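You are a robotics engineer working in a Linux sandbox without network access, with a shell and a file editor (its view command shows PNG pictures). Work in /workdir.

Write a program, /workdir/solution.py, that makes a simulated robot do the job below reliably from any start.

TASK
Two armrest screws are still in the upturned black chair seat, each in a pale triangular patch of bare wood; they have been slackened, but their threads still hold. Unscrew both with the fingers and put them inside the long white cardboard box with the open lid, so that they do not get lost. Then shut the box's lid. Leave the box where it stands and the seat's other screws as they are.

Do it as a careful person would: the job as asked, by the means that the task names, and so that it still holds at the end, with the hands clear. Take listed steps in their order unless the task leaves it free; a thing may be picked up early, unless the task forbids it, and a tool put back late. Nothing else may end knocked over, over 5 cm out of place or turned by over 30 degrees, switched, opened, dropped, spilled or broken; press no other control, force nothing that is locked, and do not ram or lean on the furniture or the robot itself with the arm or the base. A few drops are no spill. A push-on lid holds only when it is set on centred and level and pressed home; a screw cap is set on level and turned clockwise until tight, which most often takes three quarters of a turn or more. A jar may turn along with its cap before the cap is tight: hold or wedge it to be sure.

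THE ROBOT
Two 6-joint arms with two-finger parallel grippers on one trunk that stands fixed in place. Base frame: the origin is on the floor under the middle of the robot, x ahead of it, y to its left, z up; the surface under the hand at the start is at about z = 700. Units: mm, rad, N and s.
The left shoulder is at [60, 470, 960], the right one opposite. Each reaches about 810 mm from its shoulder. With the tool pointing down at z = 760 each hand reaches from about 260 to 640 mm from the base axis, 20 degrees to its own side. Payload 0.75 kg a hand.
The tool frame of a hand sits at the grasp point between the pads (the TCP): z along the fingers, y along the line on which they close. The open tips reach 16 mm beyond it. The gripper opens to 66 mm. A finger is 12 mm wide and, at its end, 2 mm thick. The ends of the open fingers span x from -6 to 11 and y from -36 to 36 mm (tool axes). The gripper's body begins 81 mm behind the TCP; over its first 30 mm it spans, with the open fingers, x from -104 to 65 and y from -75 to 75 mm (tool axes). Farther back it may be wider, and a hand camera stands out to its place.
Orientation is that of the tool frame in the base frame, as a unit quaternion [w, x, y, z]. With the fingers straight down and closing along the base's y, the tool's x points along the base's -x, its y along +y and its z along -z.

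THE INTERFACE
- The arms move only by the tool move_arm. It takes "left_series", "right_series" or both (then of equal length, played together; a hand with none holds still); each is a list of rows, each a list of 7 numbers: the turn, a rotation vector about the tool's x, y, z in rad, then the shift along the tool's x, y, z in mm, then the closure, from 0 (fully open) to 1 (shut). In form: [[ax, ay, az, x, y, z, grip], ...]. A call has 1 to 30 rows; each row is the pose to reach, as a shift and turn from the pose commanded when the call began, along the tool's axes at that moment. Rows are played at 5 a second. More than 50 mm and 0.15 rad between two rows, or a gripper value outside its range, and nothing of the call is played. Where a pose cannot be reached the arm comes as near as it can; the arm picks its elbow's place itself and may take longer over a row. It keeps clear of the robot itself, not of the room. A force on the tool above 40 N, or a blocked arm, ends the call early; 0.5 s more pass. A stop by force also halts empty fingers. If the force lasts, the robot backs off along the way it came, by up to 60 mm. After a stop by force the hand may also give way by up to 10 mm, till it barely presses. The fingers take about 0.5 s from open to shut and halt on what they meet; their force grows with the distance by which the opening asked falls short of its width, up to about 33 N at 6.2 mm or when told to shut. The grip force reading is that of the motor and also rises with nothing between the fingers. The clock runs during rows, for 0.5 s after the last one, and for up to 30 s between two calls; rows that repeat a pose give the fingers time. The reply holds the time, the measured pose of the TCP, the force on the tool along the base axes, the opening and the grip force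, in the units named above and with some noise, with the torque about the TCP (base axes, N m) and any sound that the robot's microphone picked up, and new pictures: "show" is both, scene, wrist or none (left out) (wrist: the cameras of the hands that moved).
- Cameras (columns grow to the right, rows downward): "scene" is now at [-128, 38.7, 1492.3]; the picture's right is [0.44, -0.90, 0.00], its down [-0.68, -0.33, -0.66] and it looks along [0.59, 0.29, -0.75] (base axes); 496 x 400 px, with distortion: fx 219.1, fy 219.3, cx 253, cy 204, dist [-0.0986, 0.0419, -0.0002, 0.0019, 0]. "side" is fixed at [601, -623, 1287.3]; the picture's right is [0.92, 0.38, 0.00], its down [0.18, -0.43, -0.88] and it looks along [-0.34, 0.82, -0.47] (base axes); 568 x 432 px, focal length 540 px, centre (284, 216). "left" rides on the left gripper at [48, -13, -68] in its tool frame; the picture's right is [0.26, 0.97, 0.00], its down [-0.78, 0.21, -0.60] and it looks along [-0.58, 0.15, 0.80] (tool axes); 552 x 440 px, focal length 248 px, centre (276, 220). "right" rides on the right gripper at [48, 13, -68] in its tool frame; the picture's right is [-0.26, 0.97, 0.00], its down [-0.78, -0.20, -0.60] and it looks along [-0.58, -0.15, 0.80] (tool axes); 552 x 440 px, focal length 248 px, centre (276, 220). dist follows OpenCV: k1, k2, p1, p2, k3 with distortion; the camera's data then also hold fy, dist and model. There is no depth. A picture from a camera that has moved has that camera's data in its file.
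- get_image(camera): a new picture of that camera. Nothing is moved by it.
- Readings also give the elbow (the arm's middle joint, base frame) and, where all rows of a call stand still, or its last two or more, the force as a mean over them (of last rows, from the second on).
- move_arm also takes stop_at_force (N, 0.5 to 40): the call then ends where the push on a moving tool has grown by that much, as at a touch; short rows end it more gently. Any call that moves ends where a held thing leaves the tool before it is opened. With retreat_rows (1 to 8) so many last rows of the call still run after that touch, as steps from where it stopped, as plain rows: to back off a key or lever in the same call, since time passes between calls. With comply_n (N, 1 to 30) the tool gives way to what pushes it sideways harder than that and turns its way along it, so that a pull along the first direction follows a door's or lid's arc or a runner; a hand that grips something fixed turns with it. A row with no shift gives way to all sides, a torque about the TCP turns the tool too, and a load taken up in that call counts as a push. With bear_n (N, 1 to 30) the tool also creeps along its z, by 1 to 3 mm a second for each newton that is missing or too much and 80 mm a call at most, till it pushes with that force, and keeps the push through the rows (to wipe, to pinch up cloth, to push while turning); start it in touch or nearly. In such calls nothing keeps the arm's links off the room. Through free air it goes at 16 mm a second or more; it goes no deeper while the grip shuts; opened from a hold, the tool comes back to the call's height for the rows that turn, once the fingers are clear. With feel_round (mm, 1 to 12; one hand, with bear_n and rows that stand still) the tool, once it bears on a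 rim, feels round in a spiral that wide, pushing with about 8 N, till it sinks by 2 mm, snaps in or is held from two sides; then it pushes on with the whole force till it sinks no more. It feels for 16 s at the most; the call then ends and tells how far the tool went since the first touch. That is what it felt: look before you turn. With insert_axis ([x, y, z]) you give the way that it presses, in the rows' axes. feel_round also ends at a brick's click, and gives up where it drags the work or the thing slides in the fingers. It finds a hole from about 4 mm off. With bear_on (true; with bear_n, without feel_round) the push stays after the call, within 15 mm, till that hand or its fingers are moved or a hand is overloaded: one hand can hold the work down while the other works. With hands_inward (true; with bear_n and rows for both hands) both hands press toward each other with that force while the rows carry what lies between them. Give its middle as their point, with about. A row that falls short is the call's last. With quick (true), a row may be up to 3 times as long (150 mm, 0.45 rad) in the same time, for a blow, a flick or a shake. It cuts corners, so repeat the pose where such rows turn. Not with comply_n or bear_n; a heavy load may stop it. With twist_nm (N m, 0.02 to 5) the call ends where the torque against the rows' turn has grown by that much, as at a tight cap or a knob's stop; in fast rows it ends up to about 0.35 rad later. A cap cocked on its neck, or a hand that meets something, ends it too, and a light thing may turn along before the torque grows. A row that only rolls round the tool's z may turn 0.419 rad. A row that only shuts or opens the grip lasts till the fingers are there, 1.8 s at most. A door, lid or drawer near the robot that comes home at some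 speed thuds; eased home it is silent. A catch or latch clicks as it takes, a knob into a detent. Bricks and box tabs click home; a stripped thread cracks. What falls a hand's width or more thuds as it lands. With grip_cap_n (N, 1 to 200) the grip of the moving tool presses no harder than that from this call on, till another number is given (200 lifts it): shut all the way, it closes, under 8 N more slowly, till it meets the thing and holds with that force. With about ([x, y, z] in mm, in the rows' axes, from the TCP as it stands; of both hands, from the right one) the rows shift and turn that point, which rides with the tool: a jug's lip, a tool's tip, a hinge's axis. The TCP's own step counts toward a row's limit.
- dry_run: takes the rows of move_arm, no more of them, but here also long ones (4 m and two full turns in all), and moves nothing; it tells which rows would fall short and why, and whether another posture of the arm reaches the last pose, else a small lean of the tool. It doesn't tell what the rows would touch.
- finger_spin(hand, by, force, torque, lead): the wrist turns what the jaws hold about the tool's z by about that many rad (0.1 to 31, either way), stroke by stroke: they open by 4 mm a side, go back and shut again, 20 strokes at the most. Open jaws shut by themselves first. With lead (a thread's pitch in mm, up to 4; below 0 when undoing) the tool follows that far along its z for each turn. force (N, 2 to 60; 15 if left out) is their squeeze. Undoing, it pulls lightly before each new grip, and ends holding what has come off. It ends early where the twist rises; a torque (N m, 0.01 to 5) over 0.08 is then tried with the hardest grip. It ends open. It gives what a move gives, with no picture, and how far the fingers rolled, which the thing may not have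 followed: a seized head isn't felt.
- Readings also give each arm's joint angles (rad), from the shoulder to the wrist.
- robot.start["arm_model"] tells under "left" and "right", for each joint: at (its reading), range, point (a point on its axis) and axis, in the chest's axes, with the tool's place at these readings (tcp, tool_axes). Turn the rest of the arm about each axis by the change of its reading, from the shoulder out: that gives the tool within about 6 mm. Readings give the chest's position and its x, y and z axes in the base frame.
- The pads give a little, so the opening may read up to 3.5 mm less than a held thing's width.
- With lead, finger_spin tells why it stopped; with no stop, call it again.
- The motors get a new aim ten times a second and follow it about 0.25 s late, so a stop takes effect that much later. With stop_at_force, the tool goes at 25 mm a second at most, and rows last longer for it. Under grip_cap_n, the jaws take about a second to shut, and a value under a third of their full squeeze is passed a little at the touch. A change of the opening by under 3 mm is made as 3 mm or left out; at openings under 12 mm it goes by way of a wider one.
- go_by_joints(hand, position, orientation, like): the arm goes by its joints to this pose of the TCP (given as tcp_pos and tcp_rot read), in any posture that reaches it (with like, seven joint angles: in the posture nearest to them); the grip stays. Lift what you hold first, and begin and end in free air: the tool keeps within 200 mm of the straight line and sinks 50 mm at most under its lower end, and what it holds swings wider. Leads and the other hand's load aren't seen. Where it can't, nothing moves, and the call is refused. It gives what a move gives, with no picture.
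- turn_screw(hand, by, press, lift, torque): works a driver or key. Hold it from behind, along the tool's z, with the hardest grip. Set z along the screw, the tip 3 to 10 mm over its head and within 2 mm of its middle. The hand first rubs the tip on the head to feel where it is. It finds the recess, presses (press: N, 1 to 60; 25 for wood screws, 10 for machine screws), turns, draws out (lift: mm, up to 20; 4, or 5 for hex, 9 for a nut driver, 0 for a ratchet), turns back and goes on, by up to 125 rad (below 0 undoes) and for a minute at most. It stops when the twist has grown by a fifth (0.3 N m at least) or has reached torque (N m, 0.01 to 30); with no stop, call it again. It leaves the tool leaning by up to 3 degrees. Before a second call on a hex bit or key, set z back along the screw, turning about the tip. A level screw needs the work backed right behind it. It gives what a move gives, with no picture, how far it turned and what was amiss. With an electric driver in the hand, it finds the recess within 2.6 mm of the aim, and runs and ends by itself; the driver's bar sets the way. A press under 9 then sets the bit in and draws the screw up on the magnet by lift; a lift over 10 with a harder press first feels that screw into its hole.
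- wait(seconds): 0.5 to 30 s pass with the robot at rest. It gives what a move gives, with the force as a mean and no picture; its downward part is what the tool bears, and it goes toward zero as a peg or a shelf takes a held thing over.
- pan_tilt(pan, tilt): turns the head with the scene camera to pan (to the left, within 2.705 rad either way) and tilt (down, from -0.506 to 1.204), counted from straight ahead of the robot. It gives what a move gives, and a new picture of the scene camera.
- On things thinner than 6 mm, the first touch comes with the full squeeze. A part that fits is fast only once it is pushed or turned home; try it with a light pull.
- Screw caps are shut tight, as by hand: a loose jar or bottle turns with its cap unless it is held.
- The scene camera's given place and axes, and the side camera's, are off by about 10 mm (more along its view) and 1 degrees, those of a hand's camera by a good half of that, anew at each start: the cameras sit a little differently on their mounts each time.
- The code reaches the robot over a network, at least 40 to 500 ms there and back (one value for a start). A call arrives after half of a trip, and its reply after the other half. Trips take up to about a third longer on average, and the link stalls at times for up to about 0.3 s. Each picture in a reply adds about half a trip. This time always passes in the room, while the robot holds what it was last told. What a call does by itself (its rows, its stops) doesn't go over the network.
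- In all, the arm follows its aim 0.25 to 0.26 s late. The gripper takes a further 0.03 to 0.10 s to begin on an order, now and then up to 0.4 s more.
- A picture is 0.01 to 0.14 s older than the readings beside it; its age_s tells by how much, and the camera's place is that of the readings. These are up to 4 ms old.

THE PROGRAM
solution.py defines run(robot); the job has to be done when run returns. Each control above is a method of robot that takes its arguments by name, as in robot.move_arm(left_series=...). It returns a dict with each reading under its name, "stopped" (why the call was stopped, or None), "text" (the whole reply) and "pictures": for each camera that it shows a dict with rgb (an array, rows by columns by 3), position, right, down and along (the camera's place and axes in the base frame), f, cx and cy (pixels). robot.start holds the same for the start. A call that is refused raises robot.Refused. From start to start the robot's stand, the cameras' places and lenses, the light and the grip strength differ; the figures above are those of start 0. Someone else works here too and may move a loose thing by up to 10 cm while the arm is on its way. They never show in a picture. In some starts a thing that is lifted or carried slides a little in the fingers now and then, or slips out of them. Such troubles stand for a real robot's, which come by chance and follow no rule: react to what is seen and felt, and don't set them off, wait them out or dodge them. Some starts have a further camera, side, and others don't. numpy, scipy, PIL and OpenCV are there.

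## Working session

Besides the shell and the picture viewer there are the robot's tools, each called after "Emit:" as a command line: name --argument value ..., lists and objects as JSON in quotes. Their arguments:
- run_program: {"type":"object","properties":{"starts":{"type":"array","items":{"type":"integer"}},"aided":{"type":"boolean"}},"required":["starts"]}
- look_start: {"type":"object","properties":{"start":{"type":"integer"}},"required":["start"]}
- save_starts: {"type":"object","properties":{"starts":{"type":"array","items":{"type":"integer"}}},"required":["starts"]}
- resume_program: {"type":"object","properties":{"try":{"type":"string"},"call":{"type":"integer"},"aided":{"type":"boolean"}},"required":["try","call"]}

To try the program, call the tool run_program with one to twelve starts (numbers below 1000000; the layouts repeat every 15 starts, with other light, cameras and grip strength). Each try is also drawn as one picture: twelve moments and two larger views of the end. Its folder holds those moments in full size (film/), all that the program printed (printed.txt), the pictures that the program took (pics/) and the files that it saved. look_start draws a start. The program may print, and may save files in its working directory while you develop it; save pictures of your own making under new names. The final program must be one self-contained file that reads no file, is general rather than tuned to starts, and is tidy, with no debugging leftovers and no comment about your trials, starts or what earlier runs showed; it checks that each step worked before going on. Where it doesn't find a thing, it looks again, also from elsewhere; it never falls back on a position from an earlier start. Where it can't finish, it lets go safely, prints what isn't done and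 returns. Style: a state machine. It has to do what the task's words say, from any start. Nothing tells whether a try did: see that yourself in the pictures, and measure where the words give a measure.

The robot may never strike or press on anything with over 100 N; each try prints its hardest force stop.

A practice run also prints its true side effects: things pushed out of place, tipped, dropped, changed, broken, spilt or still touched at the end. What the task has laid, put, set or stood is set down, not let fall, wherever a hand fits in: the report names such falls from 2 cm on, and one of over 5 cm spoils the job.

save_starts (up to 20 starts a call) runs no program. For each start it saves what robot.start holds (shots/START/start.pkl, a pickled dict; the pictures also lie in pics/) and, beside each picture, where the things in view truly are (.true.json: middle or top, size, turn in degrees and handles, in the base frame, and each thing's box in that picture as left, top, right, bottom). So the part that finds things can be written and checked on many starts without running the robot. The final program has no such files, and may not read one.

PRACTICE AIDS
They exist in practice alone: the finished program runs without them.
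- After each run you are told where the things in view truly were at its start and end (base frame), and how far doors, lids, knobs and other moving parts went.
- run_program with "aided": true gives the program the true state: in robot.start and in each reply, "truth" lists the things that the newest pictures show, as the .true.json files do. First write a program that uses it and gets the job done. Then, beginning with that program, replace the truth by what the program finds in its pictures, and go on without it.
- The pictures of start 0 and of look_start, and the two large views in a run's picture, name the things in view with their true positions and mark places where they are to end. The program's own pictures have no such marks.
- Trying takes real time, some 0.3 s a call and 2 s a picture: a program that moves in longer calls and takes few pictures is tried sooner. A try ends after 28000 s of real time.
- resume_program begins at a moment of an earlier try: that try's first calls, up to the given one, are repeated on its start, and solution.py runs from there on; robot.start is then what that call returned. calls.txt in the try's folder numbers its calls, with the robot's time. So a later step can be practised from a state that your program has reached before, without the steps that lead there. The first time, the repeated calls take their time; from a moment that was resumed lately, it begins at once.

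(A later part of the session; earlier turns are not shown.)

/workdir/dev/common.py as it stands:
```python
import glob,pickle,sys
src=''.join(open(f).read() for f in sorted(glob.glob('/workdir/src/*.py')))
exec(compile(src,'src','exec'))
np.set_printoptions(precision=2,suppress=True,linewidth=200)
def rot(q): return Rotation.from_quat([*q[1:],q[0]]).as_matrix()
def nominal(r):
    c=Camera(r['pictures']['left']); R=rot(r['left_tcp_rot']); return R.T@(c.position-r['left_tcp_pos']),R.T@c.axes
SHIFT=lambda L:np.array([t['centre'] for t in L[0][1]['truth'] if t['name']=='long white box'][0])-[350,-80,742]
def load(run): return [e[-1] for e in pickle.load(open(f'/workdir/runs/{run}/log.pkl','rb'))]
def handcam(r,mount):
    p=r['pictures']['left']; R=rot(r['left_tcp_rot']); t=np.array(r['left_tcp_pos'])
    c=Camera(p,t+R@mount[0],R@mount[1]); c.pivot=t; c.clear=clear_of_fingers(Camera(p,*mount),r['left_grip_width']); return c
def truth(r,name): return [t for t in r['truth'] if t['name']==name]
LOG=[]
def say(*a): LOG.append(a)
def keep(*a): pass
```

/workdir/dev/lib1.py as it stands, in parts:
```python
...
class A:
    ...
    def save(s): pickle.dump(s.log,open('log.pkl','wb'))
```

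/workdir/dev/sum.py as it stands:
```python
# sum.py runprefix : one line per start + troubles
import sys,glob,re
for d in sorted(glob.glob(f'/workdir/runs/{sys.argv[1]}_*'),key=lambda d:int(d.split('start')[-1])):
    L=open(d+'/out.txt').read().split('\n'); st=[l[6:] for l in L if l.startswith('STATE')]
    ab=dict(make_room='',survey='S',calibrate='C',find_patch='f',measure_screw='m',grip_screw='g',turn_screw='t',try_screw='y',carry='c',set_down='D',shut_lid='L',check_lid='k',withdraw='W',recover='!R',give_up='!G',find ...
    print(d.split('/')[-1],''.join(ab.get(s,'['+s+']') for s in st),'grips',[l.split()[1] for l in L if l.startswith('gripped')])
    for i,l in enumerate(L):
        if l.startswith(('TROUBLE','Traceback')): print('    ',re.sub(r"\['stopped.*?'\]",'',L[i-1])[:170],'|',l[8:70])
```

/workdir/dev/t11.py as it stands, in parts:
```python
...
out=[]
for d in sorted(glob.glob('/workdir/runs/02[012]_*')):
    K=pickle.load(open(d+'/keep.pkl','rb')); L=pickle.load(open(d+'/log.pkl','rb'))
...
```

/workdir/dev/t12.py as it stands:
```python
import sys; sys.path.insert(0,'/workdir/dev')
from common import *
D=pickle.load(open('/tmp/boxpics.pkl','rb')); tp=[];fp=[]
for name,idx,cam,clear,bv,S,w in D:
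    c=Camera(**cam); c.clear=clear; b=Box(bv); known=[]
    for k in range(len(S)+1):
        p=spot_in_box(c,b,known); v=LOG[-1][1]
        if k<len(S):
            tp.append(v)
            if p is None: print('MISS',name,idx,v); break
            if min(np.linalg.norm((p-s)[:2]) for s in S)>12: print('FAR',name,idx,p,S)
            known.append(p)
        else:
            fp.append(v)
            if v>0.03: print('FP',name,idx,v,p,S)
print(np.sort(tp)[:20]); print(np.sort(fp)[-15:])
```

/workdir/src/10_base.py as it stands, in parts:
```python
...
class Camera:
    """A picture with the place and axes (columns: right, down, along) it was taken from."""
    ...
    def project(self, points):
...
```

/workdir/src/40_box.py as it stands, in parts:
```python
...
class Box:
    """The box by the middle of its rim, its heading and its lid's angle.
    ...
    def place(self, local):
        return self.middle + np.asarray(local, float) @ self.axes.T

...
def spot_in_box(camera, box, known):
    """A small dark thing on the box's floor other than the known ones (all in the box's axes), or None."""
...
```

Emit:
run_program --starts '[30,31,32,33,34,35,36,37,38,39,40,41]' --aided true

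```text
start 30: the program ran to its end; ended at 232 s after 144 calls; force stops 0; side effects: none; picture: runs/027_start30/film.png
truly, at the start (base frame, mm): chair seat middle [462.0, 246.0, 728.0], turned -90.0 degrees; long white box lid middle [350.0, 29.0, 814.0], turned to 150.0 degrees (shut 0.0, open 150.0); plate screw middle [393.0, 160.0, 750.0], turned -90.0 degrees; armrest screw middle [287.0, 195.0, 762.0], turned -90.0 degrees; long white box middle [350.0, -80.0, 742.0], turned 0.0 degrees; armrest screw middle [287.0, 310.0, 762.0], turned -90.0 degrees; plate screw middle [535.0, 160.0, 750.0], turned -90.0 degrees; plate screw middle [393.0, 365.0, 750.0], turned -90.0 degrees
truly, at the end (base frame, mm): chair seat middle [462.0, 246.0, 728.0], turned -90.0 degrees; long white box lid middle [350.0, -82.0, 785.0], turned to -0.0 degrees (shut 0.0, open 150.0); corner screw middle [299.0, 76.0, 750.0], turned -90.0 degrees; plate screw middle [534.0, 160.0, 750.0], turned -90.0 degrees; plate screw middle [393.0, 365.0, 750.0], turned -90.0 degrees; long white box middle [350.0, -80.0, 742.0], turned 0.0 degrees; armrest screw middle [265.0, -76.0, 714.0], turned -71.0 degrees
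truly, parts that move: long white box lid turns from 0 (shut) to 150 (open) degrees: 150 at the start, -0 to 150 on the way, -0 at the end; tilt lock lever slides from 0 (shut) to 20 (open) mm: 0 at the start, 0 to 0 on the way, 0 at the end

start 31: the program ran to its end; ended at 239 s after 132 calls; force stops 0; side effects: none; picture: runs/027_start31/film.png
truly, at the start (base frame, mm): chair seat middle [513.0, 346.0, 728.0], turned -90.0 degrees; long white box lid middle [400.0, 129.0, 814.0], turned to 150.0 degrees (shut 0.0, open 150.0); armrest screw middle [337.0, 410.0, 762.0], turned -90.0 degrees; armrest screw middle [337.0, 295.0, 762.0], turned -90.0 degrees; plate screw middle [443.0, 465.0, 750.0], turned -90.0 degrees; plate screw middle [443.0, 260.0, 750.0], turned -90.0 degrees; long white box middle [400.0, 20.0, 742.0], turned 0.0 degrees; plate screw middle [585.0, 465.0, 750.0], turned -90.0 degrees; plate screw middle [585.0, 260.0, 750.0], turned -90.0 degrees
truly, at the end (base frame, mm): chair seat middle [513.0, 345.0, 728.0], turned -90.0 degrees; long white box lid middle [400.0, 18.0, 785.0], turned to -0.0 degrees (shut 0.0, open 150.0); plate screw middle [442.0, 464.0, 750.0], turned -90.0 degrees; plate screw middle [584.0, 465.0, 750.0], turned -90.0 degrees; corner screw middle [350.0, 175.0, 750.0], turned -90.0 degrees; plate screw middle [585.0, 260.0, 750.0], turned -90.0 degrees
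truly, parts that move: long white box lid turns from 0 (shut) to 150 (open) degrees: 150 at the start, -0 to 150 on the way, -0 at the end; tilt lock lever slides from 0 (shut) to 20 (open) mm: 0 at the start, 0 to 0 on the way, 0 at the end

start 32: the program ran to its end; ended at 238 s after 132 calls; force stops 0; side effects: none; picture: runs/027_start32/film.png
truly, at the start (base frame, mm): chair seat middle [512.0, 296.0, 728.0], turned -90.0 degrees; long white box lid middle [400.0, 79.0, 814.0], turned to 150.0 degrees (shut 0.0, open 150.0); armrest screw middle [337.0, 245.0, 762.0], turned -90.0 degrees; armrest screw middle [337.0, 360.0, 762.0], turned -90.0 degrees; long white box middle [400.0, -30.0, 742.0], turned 0.0 degrees; plate screw middle [443.0, 210.0, 750.0], turned -90.0 degrees; corner screw middle [350.0, 126.0, 750.0], turned -90.0 degrees; plate screw middle [443.0, 415.0, 750.0], turned -90.0 degrees; plate screw middle [585.0, 210.0, 750.0], turned -90.0 degrees; plate screw middle [585.0, 415.0, 750.0], turned -90.0 degrees
truly, at the end (base frame, mm): chair seat middle [512.0, 296.0, 728.0], turned -90.0 degrees; long white box lid middle [400.0, -32.0, 785.0], turned to -0.0 degrees (shut 0.0, open 150.0); corner screw middle [349.0, 126.0, 750.0], turned -90.0 degrees; plate screw middle [443.0, 415.0, 750.0], turned -90.0 degrees; plate screw middle [584.0, 210.0, 750.0], turned -90.0 degrees; long white box middle [400.0, -30.0, 742.0], turned 0.0 degrees; armrest screw middle [349.0, -30.0, 714.0], turned 76.0 degrees
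truly, parts that move: long white box lid turns from 0 (shut) to 150 (open) degrees: 150 at the start, -0 to 150 on the way, -0 at the end; tilt lock lever slides from 0 (shut) to 20 (open) mm: 0 at the start, 0 to 0 on the way, 0 at the end

start 33: the program ran to its end; ended at 238 s after 138 calls; force stops 0; side effects: none; picture: runs/027_start33/film.png
truly, at the start (base frame, mm): chair seat middle [463.0, 246.0, 728.0], turned -90.0 degrees; long white box lid middle [350.0, 29.0, 814.0], turned to 150.0 degrees (shut 0.0, open 150.0); long white box middle [350.0, -80.0, 742.0], turned 0.0 degrees; armrest screw middle [287.0, 195.0, 762.0], turned -90.0 degrees; corner screw middle [300.0, 76.0, 750.0], turned -90.0 degrees; plate screw middle [393.0, 160.0, 750.0], turned -90.0 degrees; armrest screw middle [287.0, 310.0, 762.0], turned -90.0 degrees; plate screw middle [393.0, 365.0, 750.0], turned -90.0 degrees; plate screw middle [535.0, 160.0, 750.0], turned -90.0 degrees
truly, at the end (base frame, mm): chair seat middle [462.0, 246.0, 728.0], turned -90.0 degrees; long white box lid middle [350.0, -85.0, 785.0], turned to -0.0 degrees (shut 0.0, open 150.0); corner screw middle [300.0, 76.0, 750.0], turned -90.0 degrees; plate screw middle [535.0, 160.0, 750.0], turned -90.0 degrees; plate screw middle [393.0, 365.0, 750.0], turned -90.0 degrees; armrest screw middle [266.0, -101.0, 714.0], turned -67.0 degrees; long white box middle [350.0, -83.0, 742.0], turned 0.0 degrees; armrest screw middle [275.0, -80.0, 714.0], turned -73.0 degrees
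truly, parts that move: long white box lid turns from 0 (shut) to 150 (open) degrees: 150 at the start, -0 to 150 on the way, -0 at the end; tilt lock lever slides from 0 (shut) to 20 (open) mm: 0 at the start, 0 to 0 on the way, 0 at the end

start 34: the program ran to its end; ended at 258 s after 132 calls; force stops 0; side effects: none; picture: runs/027_start34/film.png
truly, at the start (base frame, mm): chair seat middle [513.0, 346.0, 728.0], turned -90.0 degrees; long white box lid middle [400.0, 129.0, 814.0], turned to 150.0 degrees (shut 0.0, open 150.0); long white box middle [400.0, 20.0, 742.0], turned 0.0 degrees; armrest screw middle [337.0, 410.0, 762.0], turned -90.0 degrees; armrest screw middle [337.0, 295.0, 762.0], turned -90.0 degrees; plate screw middle [443.0, 465.0, 750.0], turned -90.0 degrees; plate screw middle [443.0, 260.0, 750.0], turned -90.0 degrees; plate screw middle [585.0, 465.0, 750.0], turned -90.0 degrees; plate screw middle [585.0, 260.0, 750.0], turned -90.0 degrees
truly, at the end (base frame, mm): chair seat middle [512.0, 346.0, 728.0], turned -90.0 degrees; long white box lid middle [400.0, 18.0, 785.0], turned to -0.0 degrees (shut 0.0, open 150.0); plate screw middle [443.0, 465.0, 750.0], turned -90.0 degrees; corner screw middle [349.0, 176.0, 750.0], turned -90.0 degrees; plate screw middle [585.0, 465.0, 750.0], turned -90.0 degrees; plate screw middle [584.0, 260.0, 750.0], turned -90.0 degrees
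truly, parts that move: long white box lid turns from 0 (shut) to 150 (open) degrees: 150 at the start, -0 to 150 on the way, -0 at the end; tilt lock lever slides from 0 (shut) to 20 (open) mm: 0 at the start, 0 to 0 on the way, 0 at the end

start 35: the program ran to its end; ended at 224 s after 140 calls; force stops 0; side effects: none; picture: runs/027_start35/film.png
truly, at the start (base frame, mm): chair seat middle [513.0, 296.0, 728.0], turned -90.0 degrees; long white box lid middle [400.0, 79.0, 814.0], turned to 150.0 degrees (shut 0.0, open 150.0); armrest screw middle [337.0, 245.0, 762.0], turned -90.0 degrees; armrest screw middle [337.0, 360.0, 762.0], turned -90.0 degrees; plate screw middle [443.0, 210.0, 750.0], turned -90.0 degrees; corner screw middle [350.0, 126.0, 750.0], turned -90.0 degrees; long white box middle [400.0, -30.0, 742.0], turned 0.0 degrees; plate screw middle [443.0, 415.0, 750.0], turned -90.0 degrees; plate screw middle [585.0, 210.0, 750.0], turned -90.0 degrees; plate screw middle [585.0, 415.0, 750.0], turned -90.0 degrees
truly, at the end (base frame, mm): chair seat middle [513.0, 296.0, 728.0], turned -90.0 degrees; long white box lid middle [400.0, -32.0, 785.0], turned to -0.0 degrees (shut 0.0, open 150.0); plate screw middle [443.0, 210.0, 750.0], turned -90.0 degrees; corner screw middle [350.0, 126.0, 750.0], turned -90.0 degrees; plate screw middle [443.0, 415.0, 750.0], turned -90.0 degrees; plate screw middle [585.0, 210.0, 750.0], turned -90.0 degrees; plate screw middle [585.0, 415.0, 750.0], turned -90.0 degrees; long white box middle [400.0, -30.0, 742.0], turned 0.0 degrees; armrest screw middle [339.0, -20.0, 709.0], turned -141.0 degrees; armrest screw middle [362.0, -42.0, 714.0], turned 111.0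 degrees
truly, parts that move: long white box lid turns from 0 (shut) to 150 (open) degrees: 150 at the start, -0 to 150 on the way, -0 at the end; tilt lock lever slides from 0 (shut) to 20 (open) mm: 0 at the start, 0 to 0 on the way, 0 at the end

start 36: the program ran to its end; ended at 252 s after 142 calls; force stops 0; side effects: none; picture: runs/027_start36/film.png
truly, at the start (base frame, mm): chair seat middle [463.0, 246.0, 728.0], turned -90.0 degrees; long white box lid middle [350.0, 29.0, 814.0], turned to 150.0 degrees (shut 0.0, open 150.0); long white box middle [350.0, -80.0, 742.0], turned 0.0 degrees; corner screw middle [300.0, 76.0, 750.0], turned -90.0 degrees; armrest screw middle [287.0, 195.0, 762.0], turned -90.0 degrees; plate screw middle [393.0, 160.0, 750.0], turned -90.0 degrees; armrest screw middle [287.0, 310.0, 762.0], turned -90.0 degrees; plate screw middle [535.0, 160.0, 750.0], turned -90.0 degrees
truly, at the end (base frame, mm): chair seat middle [462.0, 246.0, 728.0], turned -90.0 degrees; long white box lid middle [350.0, -82.0, 785.0], turned to -0.0 degrees (shut 0.0, open 150.0); corner screw middle [300.0, 76.0, 750.0], turned -90.0 degrees; plate screw middle [393.0, 160.0, 750.0], turned -90.0 degrees; armrest screw middle [292.0, -75.0, 714.0], turned 112.0 degrees; long white box middle [350.0, -80.0, 742.0], turned 0.0 degrees; armrest screw middle [261.0, -79.0, 714.0], turned -72.0 degrees; plate screw middle [535.0, 160.0, 750.0], turned -90.0 degrees; plate screw middle [393.0, 365.0, 750.0], turned -90.0 degrees
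truly, parts that move: long white box lid turns from 0 (shut) to 150 (open) degrees: 150 at the start, -0 to 150 on the way, -0 at the end; tilt lock lever slides from 0 (shut) to 20 (open) mm: 0 at the start, 0 to 0 on the way, 0 at the end

start 37: the program ran to its end; ended at 254 s after 149 calls; force stops 0; side effects: none; picture: runs/027_start37/film.png
truly, at the start (base frame, mm): chair seat middle [513.0, 346.0, 728.0], turned -90.0 degrees; long white box lid middle [400.0, 129.0, 814.0], turned to 150.0 degrees (shut 0.0, open 150.0); armrest screw middle [337.0, 410.0, 762.0], turned -90.0 degrees; long white box middle [400.0, 20.0, 742.0], turned 0.0 degrees; armrest screw middle [337.0, 295.0, 762.0], turned -90.0 degrees; plate screw middle [443.0, 465.0, 750.0], turned -90.0 degrees; plate screw middle [443.0, 260.0, 750.0], turned -90.0 degrees; corner screw middle [350.0, 176.0, 750.0], turned -90.0 degrees; plate screw middle [585.0, 465.0, 750.0], turned -90.0 degrees; plate screw middle [585.0, 260.0, 750.0], turned -90.0 degrees
truly, at the end (base frame, mm): chair seat middle [512.0, 346.0, 728.0], turned -90.0 degrees; long white box lid middle [400.0, 18.0, 785.0], turned to -0.0 degrees (shut 0.0, open 150.0); plate screw middle [443.0, 465.0, 750.0], turned -90.0 degrees; corner screw middle [349.0, 176.0, 750.0], turned -90.0 degrees
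truly, parts that move: long white box lid turns from 0 (shut) to 150 (open) degrees: 150 at the start, -0 to 150 on the way, -0 at the end; tilt lock lever slides from 0 (shut) to 20 (open) mm: 0 at the start, 0 to 0 on the way, 0 at the end
pick_up: the fingers missed the fallen screw

start 38: the program ran to its end; ended at 312 s after 157 calls; force stops 0; side effects: none; picture: runs/027_start38/film.png
truly, at the start (base frame, mm): chair seat middle [513.0, 296.0, 728.0], turned -90.0 degrees; long white box lid middle [400.0, 79.0, 814.0], turned to 150.0 degrees (shut 0.0, open 150.0); armrest screw middle [337.0, 245.0, 762.0], turned -90.0 degrees; armrest screw middle [337.0, 360.0, 762.0], turned -90.0 degrees; long white box middle [400.0, -30.0, 742.0], turned 0.0 degrees; plate screw middle [443.0, 210.0, 750.0], turned -90.0 degrees; corner screw middle [350.0, 126.0, 750.0], turned -90.0 degrees; plate screw middle [443.0, 415.0, 750.0], turned -90.0 degrees; plate screw middle [585.0, 210.0, 750.0], turned -90.0 degrees
truly, at the end (base frame, mm): chair seat middle [513.0, 296.0, 728.0], turned -90.0 degrees; long white box lid middle [400.0, -32.0, 785.0], turned to -0.0 degrees (shut 0.0, open 150.0); corner screw middle [349.0, 126.0, 750.0], turned -90.0 degrees; plate screw middle [443.0, 415.0, 750.0], turned -90.0 degrees
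truly, parts that move: long white box lid turns from 0 (shut) to 150 (open) degrees: 150 at the start, -0 to 150 on the way, -0 at the end; tilt lock lever slides from 0 (shut) to 20 (open) mm: 0 at the start, 0 to 0 on the way, 0 at the end
try_screw: stopped in row 5 (left hand): the held thing left the tool; the commanded pose is now the measured one
A screw has slipped out of the fingers and could not be found again.
Not done: 1 of the 2 armrest screws not seen in the box.

start 39: the program ran to its end; ended at 235 s after 134 calls; force stops 0; side effects: none; picture: runs/027_start39/film.png
truly, at the start (base frame, mm): chair seat middle [512.0, 346.0, 728.0], turned -90.0 degrees; long white box lid middle [400.0, 129.0, 814.0], turned to 150.0 degrees (shut 0.0, open 150.0); armrest screw middle [337.0, 410.0, 762.0], turned -90.0 degrees; long white box middle [400.0, 20.0, 742.0], turned 0.0 degrees; armrest screw middle [337.0, 295.0, 762.0], turned -90.0 degrees; corner screw middle [350.0, 176.0, 750.0], turned -90.0 degrees; plate screw middle [443.0, 465.0, 750.0], turned -90.0 degrees; plate screw middle [443.0, 260.0, 750.0], turned -90.0 degrees; plate screw middle [585.0, 465.0, 750.0], turned -90.0 degrees; plate screw middle [585.0, 260.0, 750.0], turned -90.0 degrees
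truly, at the end (base frame, mm): chair seat middle [512.0, 346.0, 728.0], turned -90.0 degrees; long white box lid middle [400.0, 18.0, 785.0], turned to -0.0 degrees (shut 0.0, open 150.0); plate screw middle [442.0, 465.0, 750.0], turned -90.0 degrees; corner screw middle [349.0, 176.0, 750.0], turned -90.0 degrees; plate screw middle [584.0, 465.0, 750.0], turned -90.0 degrees; plate screw middle [584.0, 260.0, 750.0], turned -90.0 degrees
truly, parts that move: long white box lid turns from 0 (shut) to 150 (open) degrees: 150 at the start, -0 to 150 on the way, -0 at the end; tilt lock lever slides from 0 (shut) to 20 (open) mm: 0 at the start, 0 to 0 on the way, 0 at the end

start 40: the program ran to its end; ended at 237 s after 142 calls; force stops 0; side effects: none; picture: runs/027_start40/film.png
truly, at the start (base frame, mm): chair seat middle [512.0, 296.0, 728.0], turned -90.0 degrees; long white box lid middle [400.0, 79.0, 814.0], turned to 150.0 degrees (shut 0.0, open 150.0); armrest screw middle [337.0, 245.0, 762.0], turned -90.0 degrees; armrest screw middle [337.0, 360.0, 762.0], turned -90.0 degrees; plate screw middle [443.0, 210.0, 750.0], turned -90.0 degrees; corner screw middle [350.0, 126.0, 750.0], turned -90.0 degrees; plate screw middle [443.0, 415.0, 750.0], turned -90.0 degrees; plate screw middle [585.0, 210.0, 750.0], turned -90.0 degrees; long white box middle [400.0, -30.0, 742.0], turned 0.0 degrees; plate screw middle [585.0, 415.0, 750.0], turned -90.0 degrees
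truly, at the end (base frame, mm): chair seat middle [512.0, 296.0, 728.0], turned -90.0 degrees; long white box lid middle [400.0, -32.0, 785.0], turned to -0.0 degrees (shut 0.0, open 150.0); corner screw middle [349.0, 126.0, 750.0], turned -90.0 degrees; plate screw middle [442.0, 415.0, 750.0], turned -90.0 degrees; long white box middle [400.0, -30.0, 742.0], turned 0.0 degrees
truly, parts that move: long white box lid turns from 0 (shut) to 150 (open) degrees: 150 at the start, -0 to 150 on the way, -0 at the end; tilt lock lever slides from 0 (shut) to 20 (open) mm: 0 at the start, 0 to 0 on the way, 0 at the end

start 41: the program ran to its end; ended at 276 s after 131 calls; force stops 0; side effects: none; picture: runs/027_start41/film.png
truly, at the start (base frame, mm): chair seat middle [512.0, 296.0, 728.0], turned -90.0 degrees; long white box lid middle [400.0, 79.0, 814.0], turned to 150.0 degrees (shut 0.0, open 150.0); long white box middle [400.0, -30.0, 742.0], turned 0.0 degrees; corner screw middle [350.0, 126.0, 750.0], turned -90.0 degrees; armrest screw middle [337.0, 360.0, 762.0], turned -90.0 degrees; armrest screw middle [337.0, 245.0, 762.0], turned -90.0 degrees; plate screw middle [443.0, 415.0, 750.0], turned -90.0 degrees; plate screw middle [443.0, 210.0, 750.0], turned -90.0 degrees; plate screw middle [585.0, 415.0, 750.0], turned -90.0 degrees; plate screw middle [585.0, 210.0, 750.0], turned -90.0 degrees
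truly, at the end (base frame, mm): chair seat middle [512.0, 296.0, 728.0], turned -90.0 degrees; long white box lid middle [400.0, -32.0, 785.0], turned to -0.0 degrees (shut 0.0, open 150.0); plate screw middle [442.0, 415.0, 750.0], turned -90.0 degrees; corner screw middle [349.0, 126.0, 750.0], turned -90.0 degrees; plate screw middle [584.0, 415.0, 750.0], turned -90.0 degrees; plate screw middle [584.0, 210.0, 750.0], turned -90.0 degrees
truly, parts that move: long white box lid turns from 0 (shut) to 150 (open) degrees: 150 at the start, -0 to 150 on the way, -0 at the end; tilt lock lever slides from 0 (shut) to 20 (open) mm: 0 at the start, 0 to 0 on the way, 0 at the end
```

```bash
cd /workdir && python3 dev/sum.py 027 | cut -c1-220; for s in 37 38; do echo == $s; grep -E "^(fallen|picked|spot|box [N(])" runs/027_start$s/out.txt | grep -v "^box (" | cut -c1-80 | tr '\n' '|'; echo; done; n=$(grep -n "TROUBLE" runs/027_start38/out.txt | head -1 | cut -d: -f1); sed -n "$((n-16)),$((n+8))p" runs/027_start38/out.txt | sed -E "s/\['(heard|stopped).*'\]/STOP/; s/ (box|lid|seat)\[.*//" | cut -c1-150; grep -h "spot strength" runs/027_*/out.txt | awk '{print $3}' | sort -n | xargs
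```

```text
027_start30 SCfmgtycDbfmgtycDbLkW grips ['12.1', '11.2']
027_start31 SCfmgtycDbfmgtycDbLkW grips ['12.6', '12.4']
027_start32 SCfmgtycDbfmgtycDbLkW grips ['12.5', '12.1']
027_start33 SCfmgtycDbfmgtycDbLkW grips ['11.8', '11.3']
027_start34 SCfmgtycDbfmgtycDbLkW grips ['12.5', '12.5']
027_start35 SCfmgtycDbfmgtycDbLkW grips ['12.5', '11.1']
027_start36 SCfmgtycDbfmgtycDbLkW grips ['11.6', '11.2']
027_start37 SCfmgtycDbfmgtycDb?SP!RbLkW grips ['12.5', '12.2']
     picked 0.0 [-0.1  0.3  0.1] | the fingers missed the fallen screw
027_start38 SCfmgty!Rb?Smp?BfmgtycDbLkW grips ['12.5', '11.0']
       #45 87s move<try_screw l [331.7, 363.4, 810.4] F[-1  1 -1] w0.0 f18 q2.64  screw[(298, 346, 705, 76), (337, 245, 762, 0)] | stopped in row 5 (left hand): the held thing left the tool; th
027_start39 SCfmgtycDbfmgtycDbLkW grips ['12.6', '12.2']
027_start40 SCfmgtycDbfmgtycDbLkW grips ['12.5', '11.8']
027_start41 SCfmgtycDbfmgtycDbLkW grips ['12.2', '11.5']
== 37
spot [(-41.8, array([-50.,  -4., -51.]), (np.float64(16.99999999999997), 0))]|spot strength 0.236|spot in box [-46.4   0.7 -72. ]|spot [(-41.2, array([-20.,  -4., -51.]), (np.float64(17.500000000000007), 0))]|spot strength 0.015|spot in box None|fallen strength 0.376|fallen None|fallen strength 0.681|fallen score 41 0.98 9|fallen (array([327.4, 302.4, 765.4]), 180)|fallen strength 0.886|fallen score 56 0.86 20|fallen (array([327.1, 303.4, 765.4]), 180)|picked 0.0 [-0.1  0.3  0.1]|spot strength 0.061|spot in box [-20.4   1.4 -72. ]|
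== 38
spot strength 0.003|spot in box None|fallen strength 0.336|fallen None|fallen strength 0.369|fallen None|fallen strength 0.382|fallen None|fallen strength 0.074|fallen None|fallen strength 0.459|fallen None|spot strength 0.002|spot in box None|spot strength 0.003|spot in box None|spot [(-41.8, array([-50.,   0., -51.]), (np.float64(16.146402817650895), 0))]|spot strength 0.151|spot in box [-50.1   1.1 -72. ]|
  #37 70s move<pull<turn_screw l [337.5, 360.9, 778.3] F[  6  -2 -10] w12.5 f22 q-2.53  screw[(336, 360, 762, 0), (337, 245, 762, 0)]
pull 4.0 0.39999999999997726 [5.9, -2.0, -10.0]
  #38 72s move<pull<turn_screw l [336.1, 361.4, 780.5] F[  6  -3 -10] w12.5 f22 q-2.53  screw[(335, 361, 765, 3), (337, 245, 762, 0)]
pull 8.0 2.6000000000000227 [6.3, -2.9, -9.8]
  #39 73s move<pull<turn_screw l [334.6, 361.9, 782.0] F[ 4 -2 -9] w12.7 f22 q-2.53  screw[(334, 361, 766, 4), (337, 245, 762, 0)]
pull 10.0 4.100000000000023 [3.8, -2.3, -9.3]
  #40 75s roll<turn_screw l [333.7, 362.6, 782.2] F[ 3 -1 -9] w12.7 f22 q-2.14  screw[(333, 362, 766, 3), (337, 245, 762, 0)]
  #41 80s roll<turn_screw l [333.8, 362.8, 782.9] F[ 7 -2 -7] w10.8 f21 q2.65  screw[(332, 365, 766, 16), (337, 245, 762, 0)]
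STATE try_screw
  #42 82s move<pull<try_screw l [333.9, 362.7, 783.1] F[  4   0 -10] w10.8 f21 q2.65  screw[(332, 364, 767, 16), (337, 245, 762, 0)]
pull 2.0 0.20000000000004547 [3.5, -0.2, -9.9]
  #43 83s move<pull<try_screw l [334.1, 362.7, 785.5] F[  2   0 -10] w10.8 f21 q2.65  screw[(332, 364, 769, 16), (337, 245, 762, 0)]
pull 4.0 2.6000000000000227 [2.1, -0.2, -9.8]
  #44 85s move<pull<try_screw l [334.5, 362.4, 788.1] F[  4  -2 -10] w10.8 f20 q2.65  screw[(333, 364, 772, 16), (337, 245, 762, 0)]
pull 6.0 5.2000000000000455 [3.7, -1.7, -9.7]
  #45 87s move<try_screw l [331.7, 363.4, 810.4] F[-1  1 -1] w0.0 f18 q2.64 STOP screw[(298, 346, 705, 76), (337, 245, 762, 0)]
TROUBLE stopped in row 5 (left hand): the held thing left the tool; the commanded pose is now the measured one
STATE recover
  #46 89s move<recover l [331.7, 363.4, 810.4] F[ 0 -1 -1] w0.0 f18 q2.64  screw[(302, 347, 705, 79), (337, 245, 762, 0)]
  #47 91s move<go<back_off l [328.6, 364.9, 852.4] F[-1  0 -9] w0.0 f18 q2.64  screw[(337, 245, 762, 0), (302, 347, 705, 79)]
STATE check_box
  #48 94s move<open_to<check_box l [328.8, 364.9, 852.7] F[-2  0  0] w40.1 f0 q2.64  
  #49 95s move<go<travel l [330.2, 364.6, 904.1] F[ 0  0 -8] w40.1 f0 q2.64  
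  #50 97s roll<wind_for<travel l [331.3, 364.5, 906.1] F[ 2  1 -8] w40.1 f0 q1.04  
  #51 101s move<go<travel l [323.0, 20.8, 909.5] F[-11  19  -2] w40.1 f0 q1.03  
0.002 0.003 0.003 0.015 0.061 0.061 0.105 0.111 0.114 0.12 0.131 0.134 0.137 0.151 0.158 0.163 0.188 0.19 0.202 0.216 0.227 0.232 0.233 0.235 0.236 0.245 0.249
```

```bash
cd /workdir && cat > dev/tilt.py <<'E'
# lift before the long stroke vs tilt after it
import sys; sys.path.insert(0,'/workdir/dev')
from common import *
rows=[]
for run in sys.argv[1:]:
  for d in sorted(glob.glob(f'/workdir/runs/{run}_*')):
    L=pickle.load(open(d+'/log.pkl','rb'))
    for i,(n,kw,r) in enumerate(L):
        S=kw.get('left_series')
        if S and abs(S[-1][2])>3.5 and S[-1][6]==1 and L[i-1][1].get('left_series',[[0]*7])[-1][2]==-0.4:
            def sc(r): 
                T=truth(r,'armrest screw'); return min(T,key=lambda t:np.linalg.norm(np.array(t['centre'])[:2]-r['left_tcp_pos'][:2])) if T else dict(centre=[0,0,0],tilt=-1)
            a,b,c=sc(L[i-2][2]),sc(L[i-1][2]),sc(r)
            rows.append((b['centre'][2],a['tilt'],b['tilt'],c['tilt'],L[i-1][2]['left_grip_width'],r['left_grip_width']))
for z in sorted({r[0] for r in rows}):
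    print(z,' '.join(f"{r[2]}>{r[3]}"+('*' if abs(r[4]-r[5])>0.4 else '') for r in rows if r[0]==z))
E
python3 dev/tilt.py 020 021 024 025 026 027
sed -i "s#'/workdir/runs/02\[012\]_\*'#'/workdir/runs/02[0124567]_*'#" dev/t11.py; python3 dev/t11.py | tail -3; python3 dev/t12.py
cat > dev/t13.py <<'E'
import sys; sys.path.insert(0,'/workdir/dev')
from common import *
from PIL import Image, ImageDraw
D=pickle.load(open('/tmp/boxpics.pkl','rb')); tiles=[]
for name,idx,cam,clear,bv,S,w in D:
    c=Camera(**cam); c.clear=clear; b=Box(bv); known=[]
    for k in range(len(S)):
        p=spot_in_box(c,b,known); v=LOG[-1][1]
        if v<0.075:
            s=max(S,key=lambda s:min([np.linalg.norm((s-q)[:2]) for q in known]+[99])); x,y=c.project(b.place(s+[0,0,-42]))
            im=Image.fromarray(c.rgb).crop((int(x-35),int(y-35),int(x+35),int(y+35))).resize((180,180),Image.LANCZOS)
            ImageDraw.Draw(im).text((2,2),f'{name[-10:]} {idx} {v:.3f}',fill=(255,0,0)); tiles.append(im)
        if p is None: break
        known.append(p)
cols=7; W=Image.new('RGB',(180*cols,180*((len(tiles)+cols-1)//cols)))
for i,t in enumerate(tiles): W.paste(t,(180*(i%cols),180*(i//cols)))
W.save('/tmp/m.png')
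E
python3 dev/t13.py
```

```text
766.0 5>5 2>1 8>8 3>2 1>2 2>1 9>8 2>3 1>1 1>1 2>4 3>5 1>3 1>0 1>0 4>6 5>5 6>5 1>1 1>3 2>1 6>5 1>3 1>1 0>1 1>2 1>1 0>1 3>2 2>4 3>16* 1>1 2>1 3>4 4>5 3>2
767.0 1>0 3>1 4>3 5>4 2>2 1>0 5>4 1>1 1>2 0>1 1>1 1>1 0>2 1>4 1>7 6>12 4>7 3>6 1>2 1>2 1>0 7>10 3>2 3>2 3>2 0>13* 0>1 1>0 1>2 5>7 2>3 1>2 1>1 4>2 1>1 2>2 7>6
768.0 3>0 0>1 3>5 8>10 1>1 0>7 3>3 4>10 3>2 4>2 3>3 1>1
769.0 0>1
770.0 1>2* 1>2
771.0 0>1*
243 Counter({0: 120, 1: 90, 2: 33})
MISS 027_start37 112 0.015
[0.01 0.05 0.06 0.06 0.06 0.07 0.07 0.08 0.08 0.08 0.08 0.08 0.09 0.1  0.1  0.1  0.1  0.1  0.1  0.11]
[0.01 0.01 0.01 0.01 0.01 0.01 0.01 0.01 0.01 0.01 0.01 0.01 0.01 0.02 0.02]
```

```bash
cd /workdir && ls && ls src dev && wc -l src/*
```

```text
__pycache__
cams.py
dev
m.png
m_left.png
m_right.png
m_scene.png
m_side.png
pics
runs
shots
solution.py
src
start0
summ.py
dev:
common.py
cr.py
crop.py
e1.py
e10.py
e11.py
e12.py
e13.py
e14.py
e2.py
e3.py
e4.py
e5.py
e6.py
e7.py
e8.py
e9.py
final.sh
fingerfit.pkl
fingerfit.py
lib0.py
lib1.py
lm.py
mk.sh
mk2.sh
mont.py
mounts.pkl
o.sh
pnp0.py
sl.sh
solution_v1.py
spy.py
sum.py
t1.py
t10.py
t11.py
t12.py
t13.py
t14.py
t15.py
t2.py
t3.py
t4.py
t5.py
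t6.py
t7.py
t8.py
t9.py
tilt.py

src:
10_base.py
20_fingers.py
30_cross.py
35_patch.py
40_box.py
50_fallen.py
60_hand.py
70_room.py
90_job.py
  123 src/10_base.py
   96 src/20_fingers.py
   44 src/30_cross.py
   48 src/35_patch.py
  188 src/40_box.py
   93 src/50_fallen.py
  132 src/60_hand.py
   26 src/70_room.py
  491 src/90_job.py
 1241 total
```

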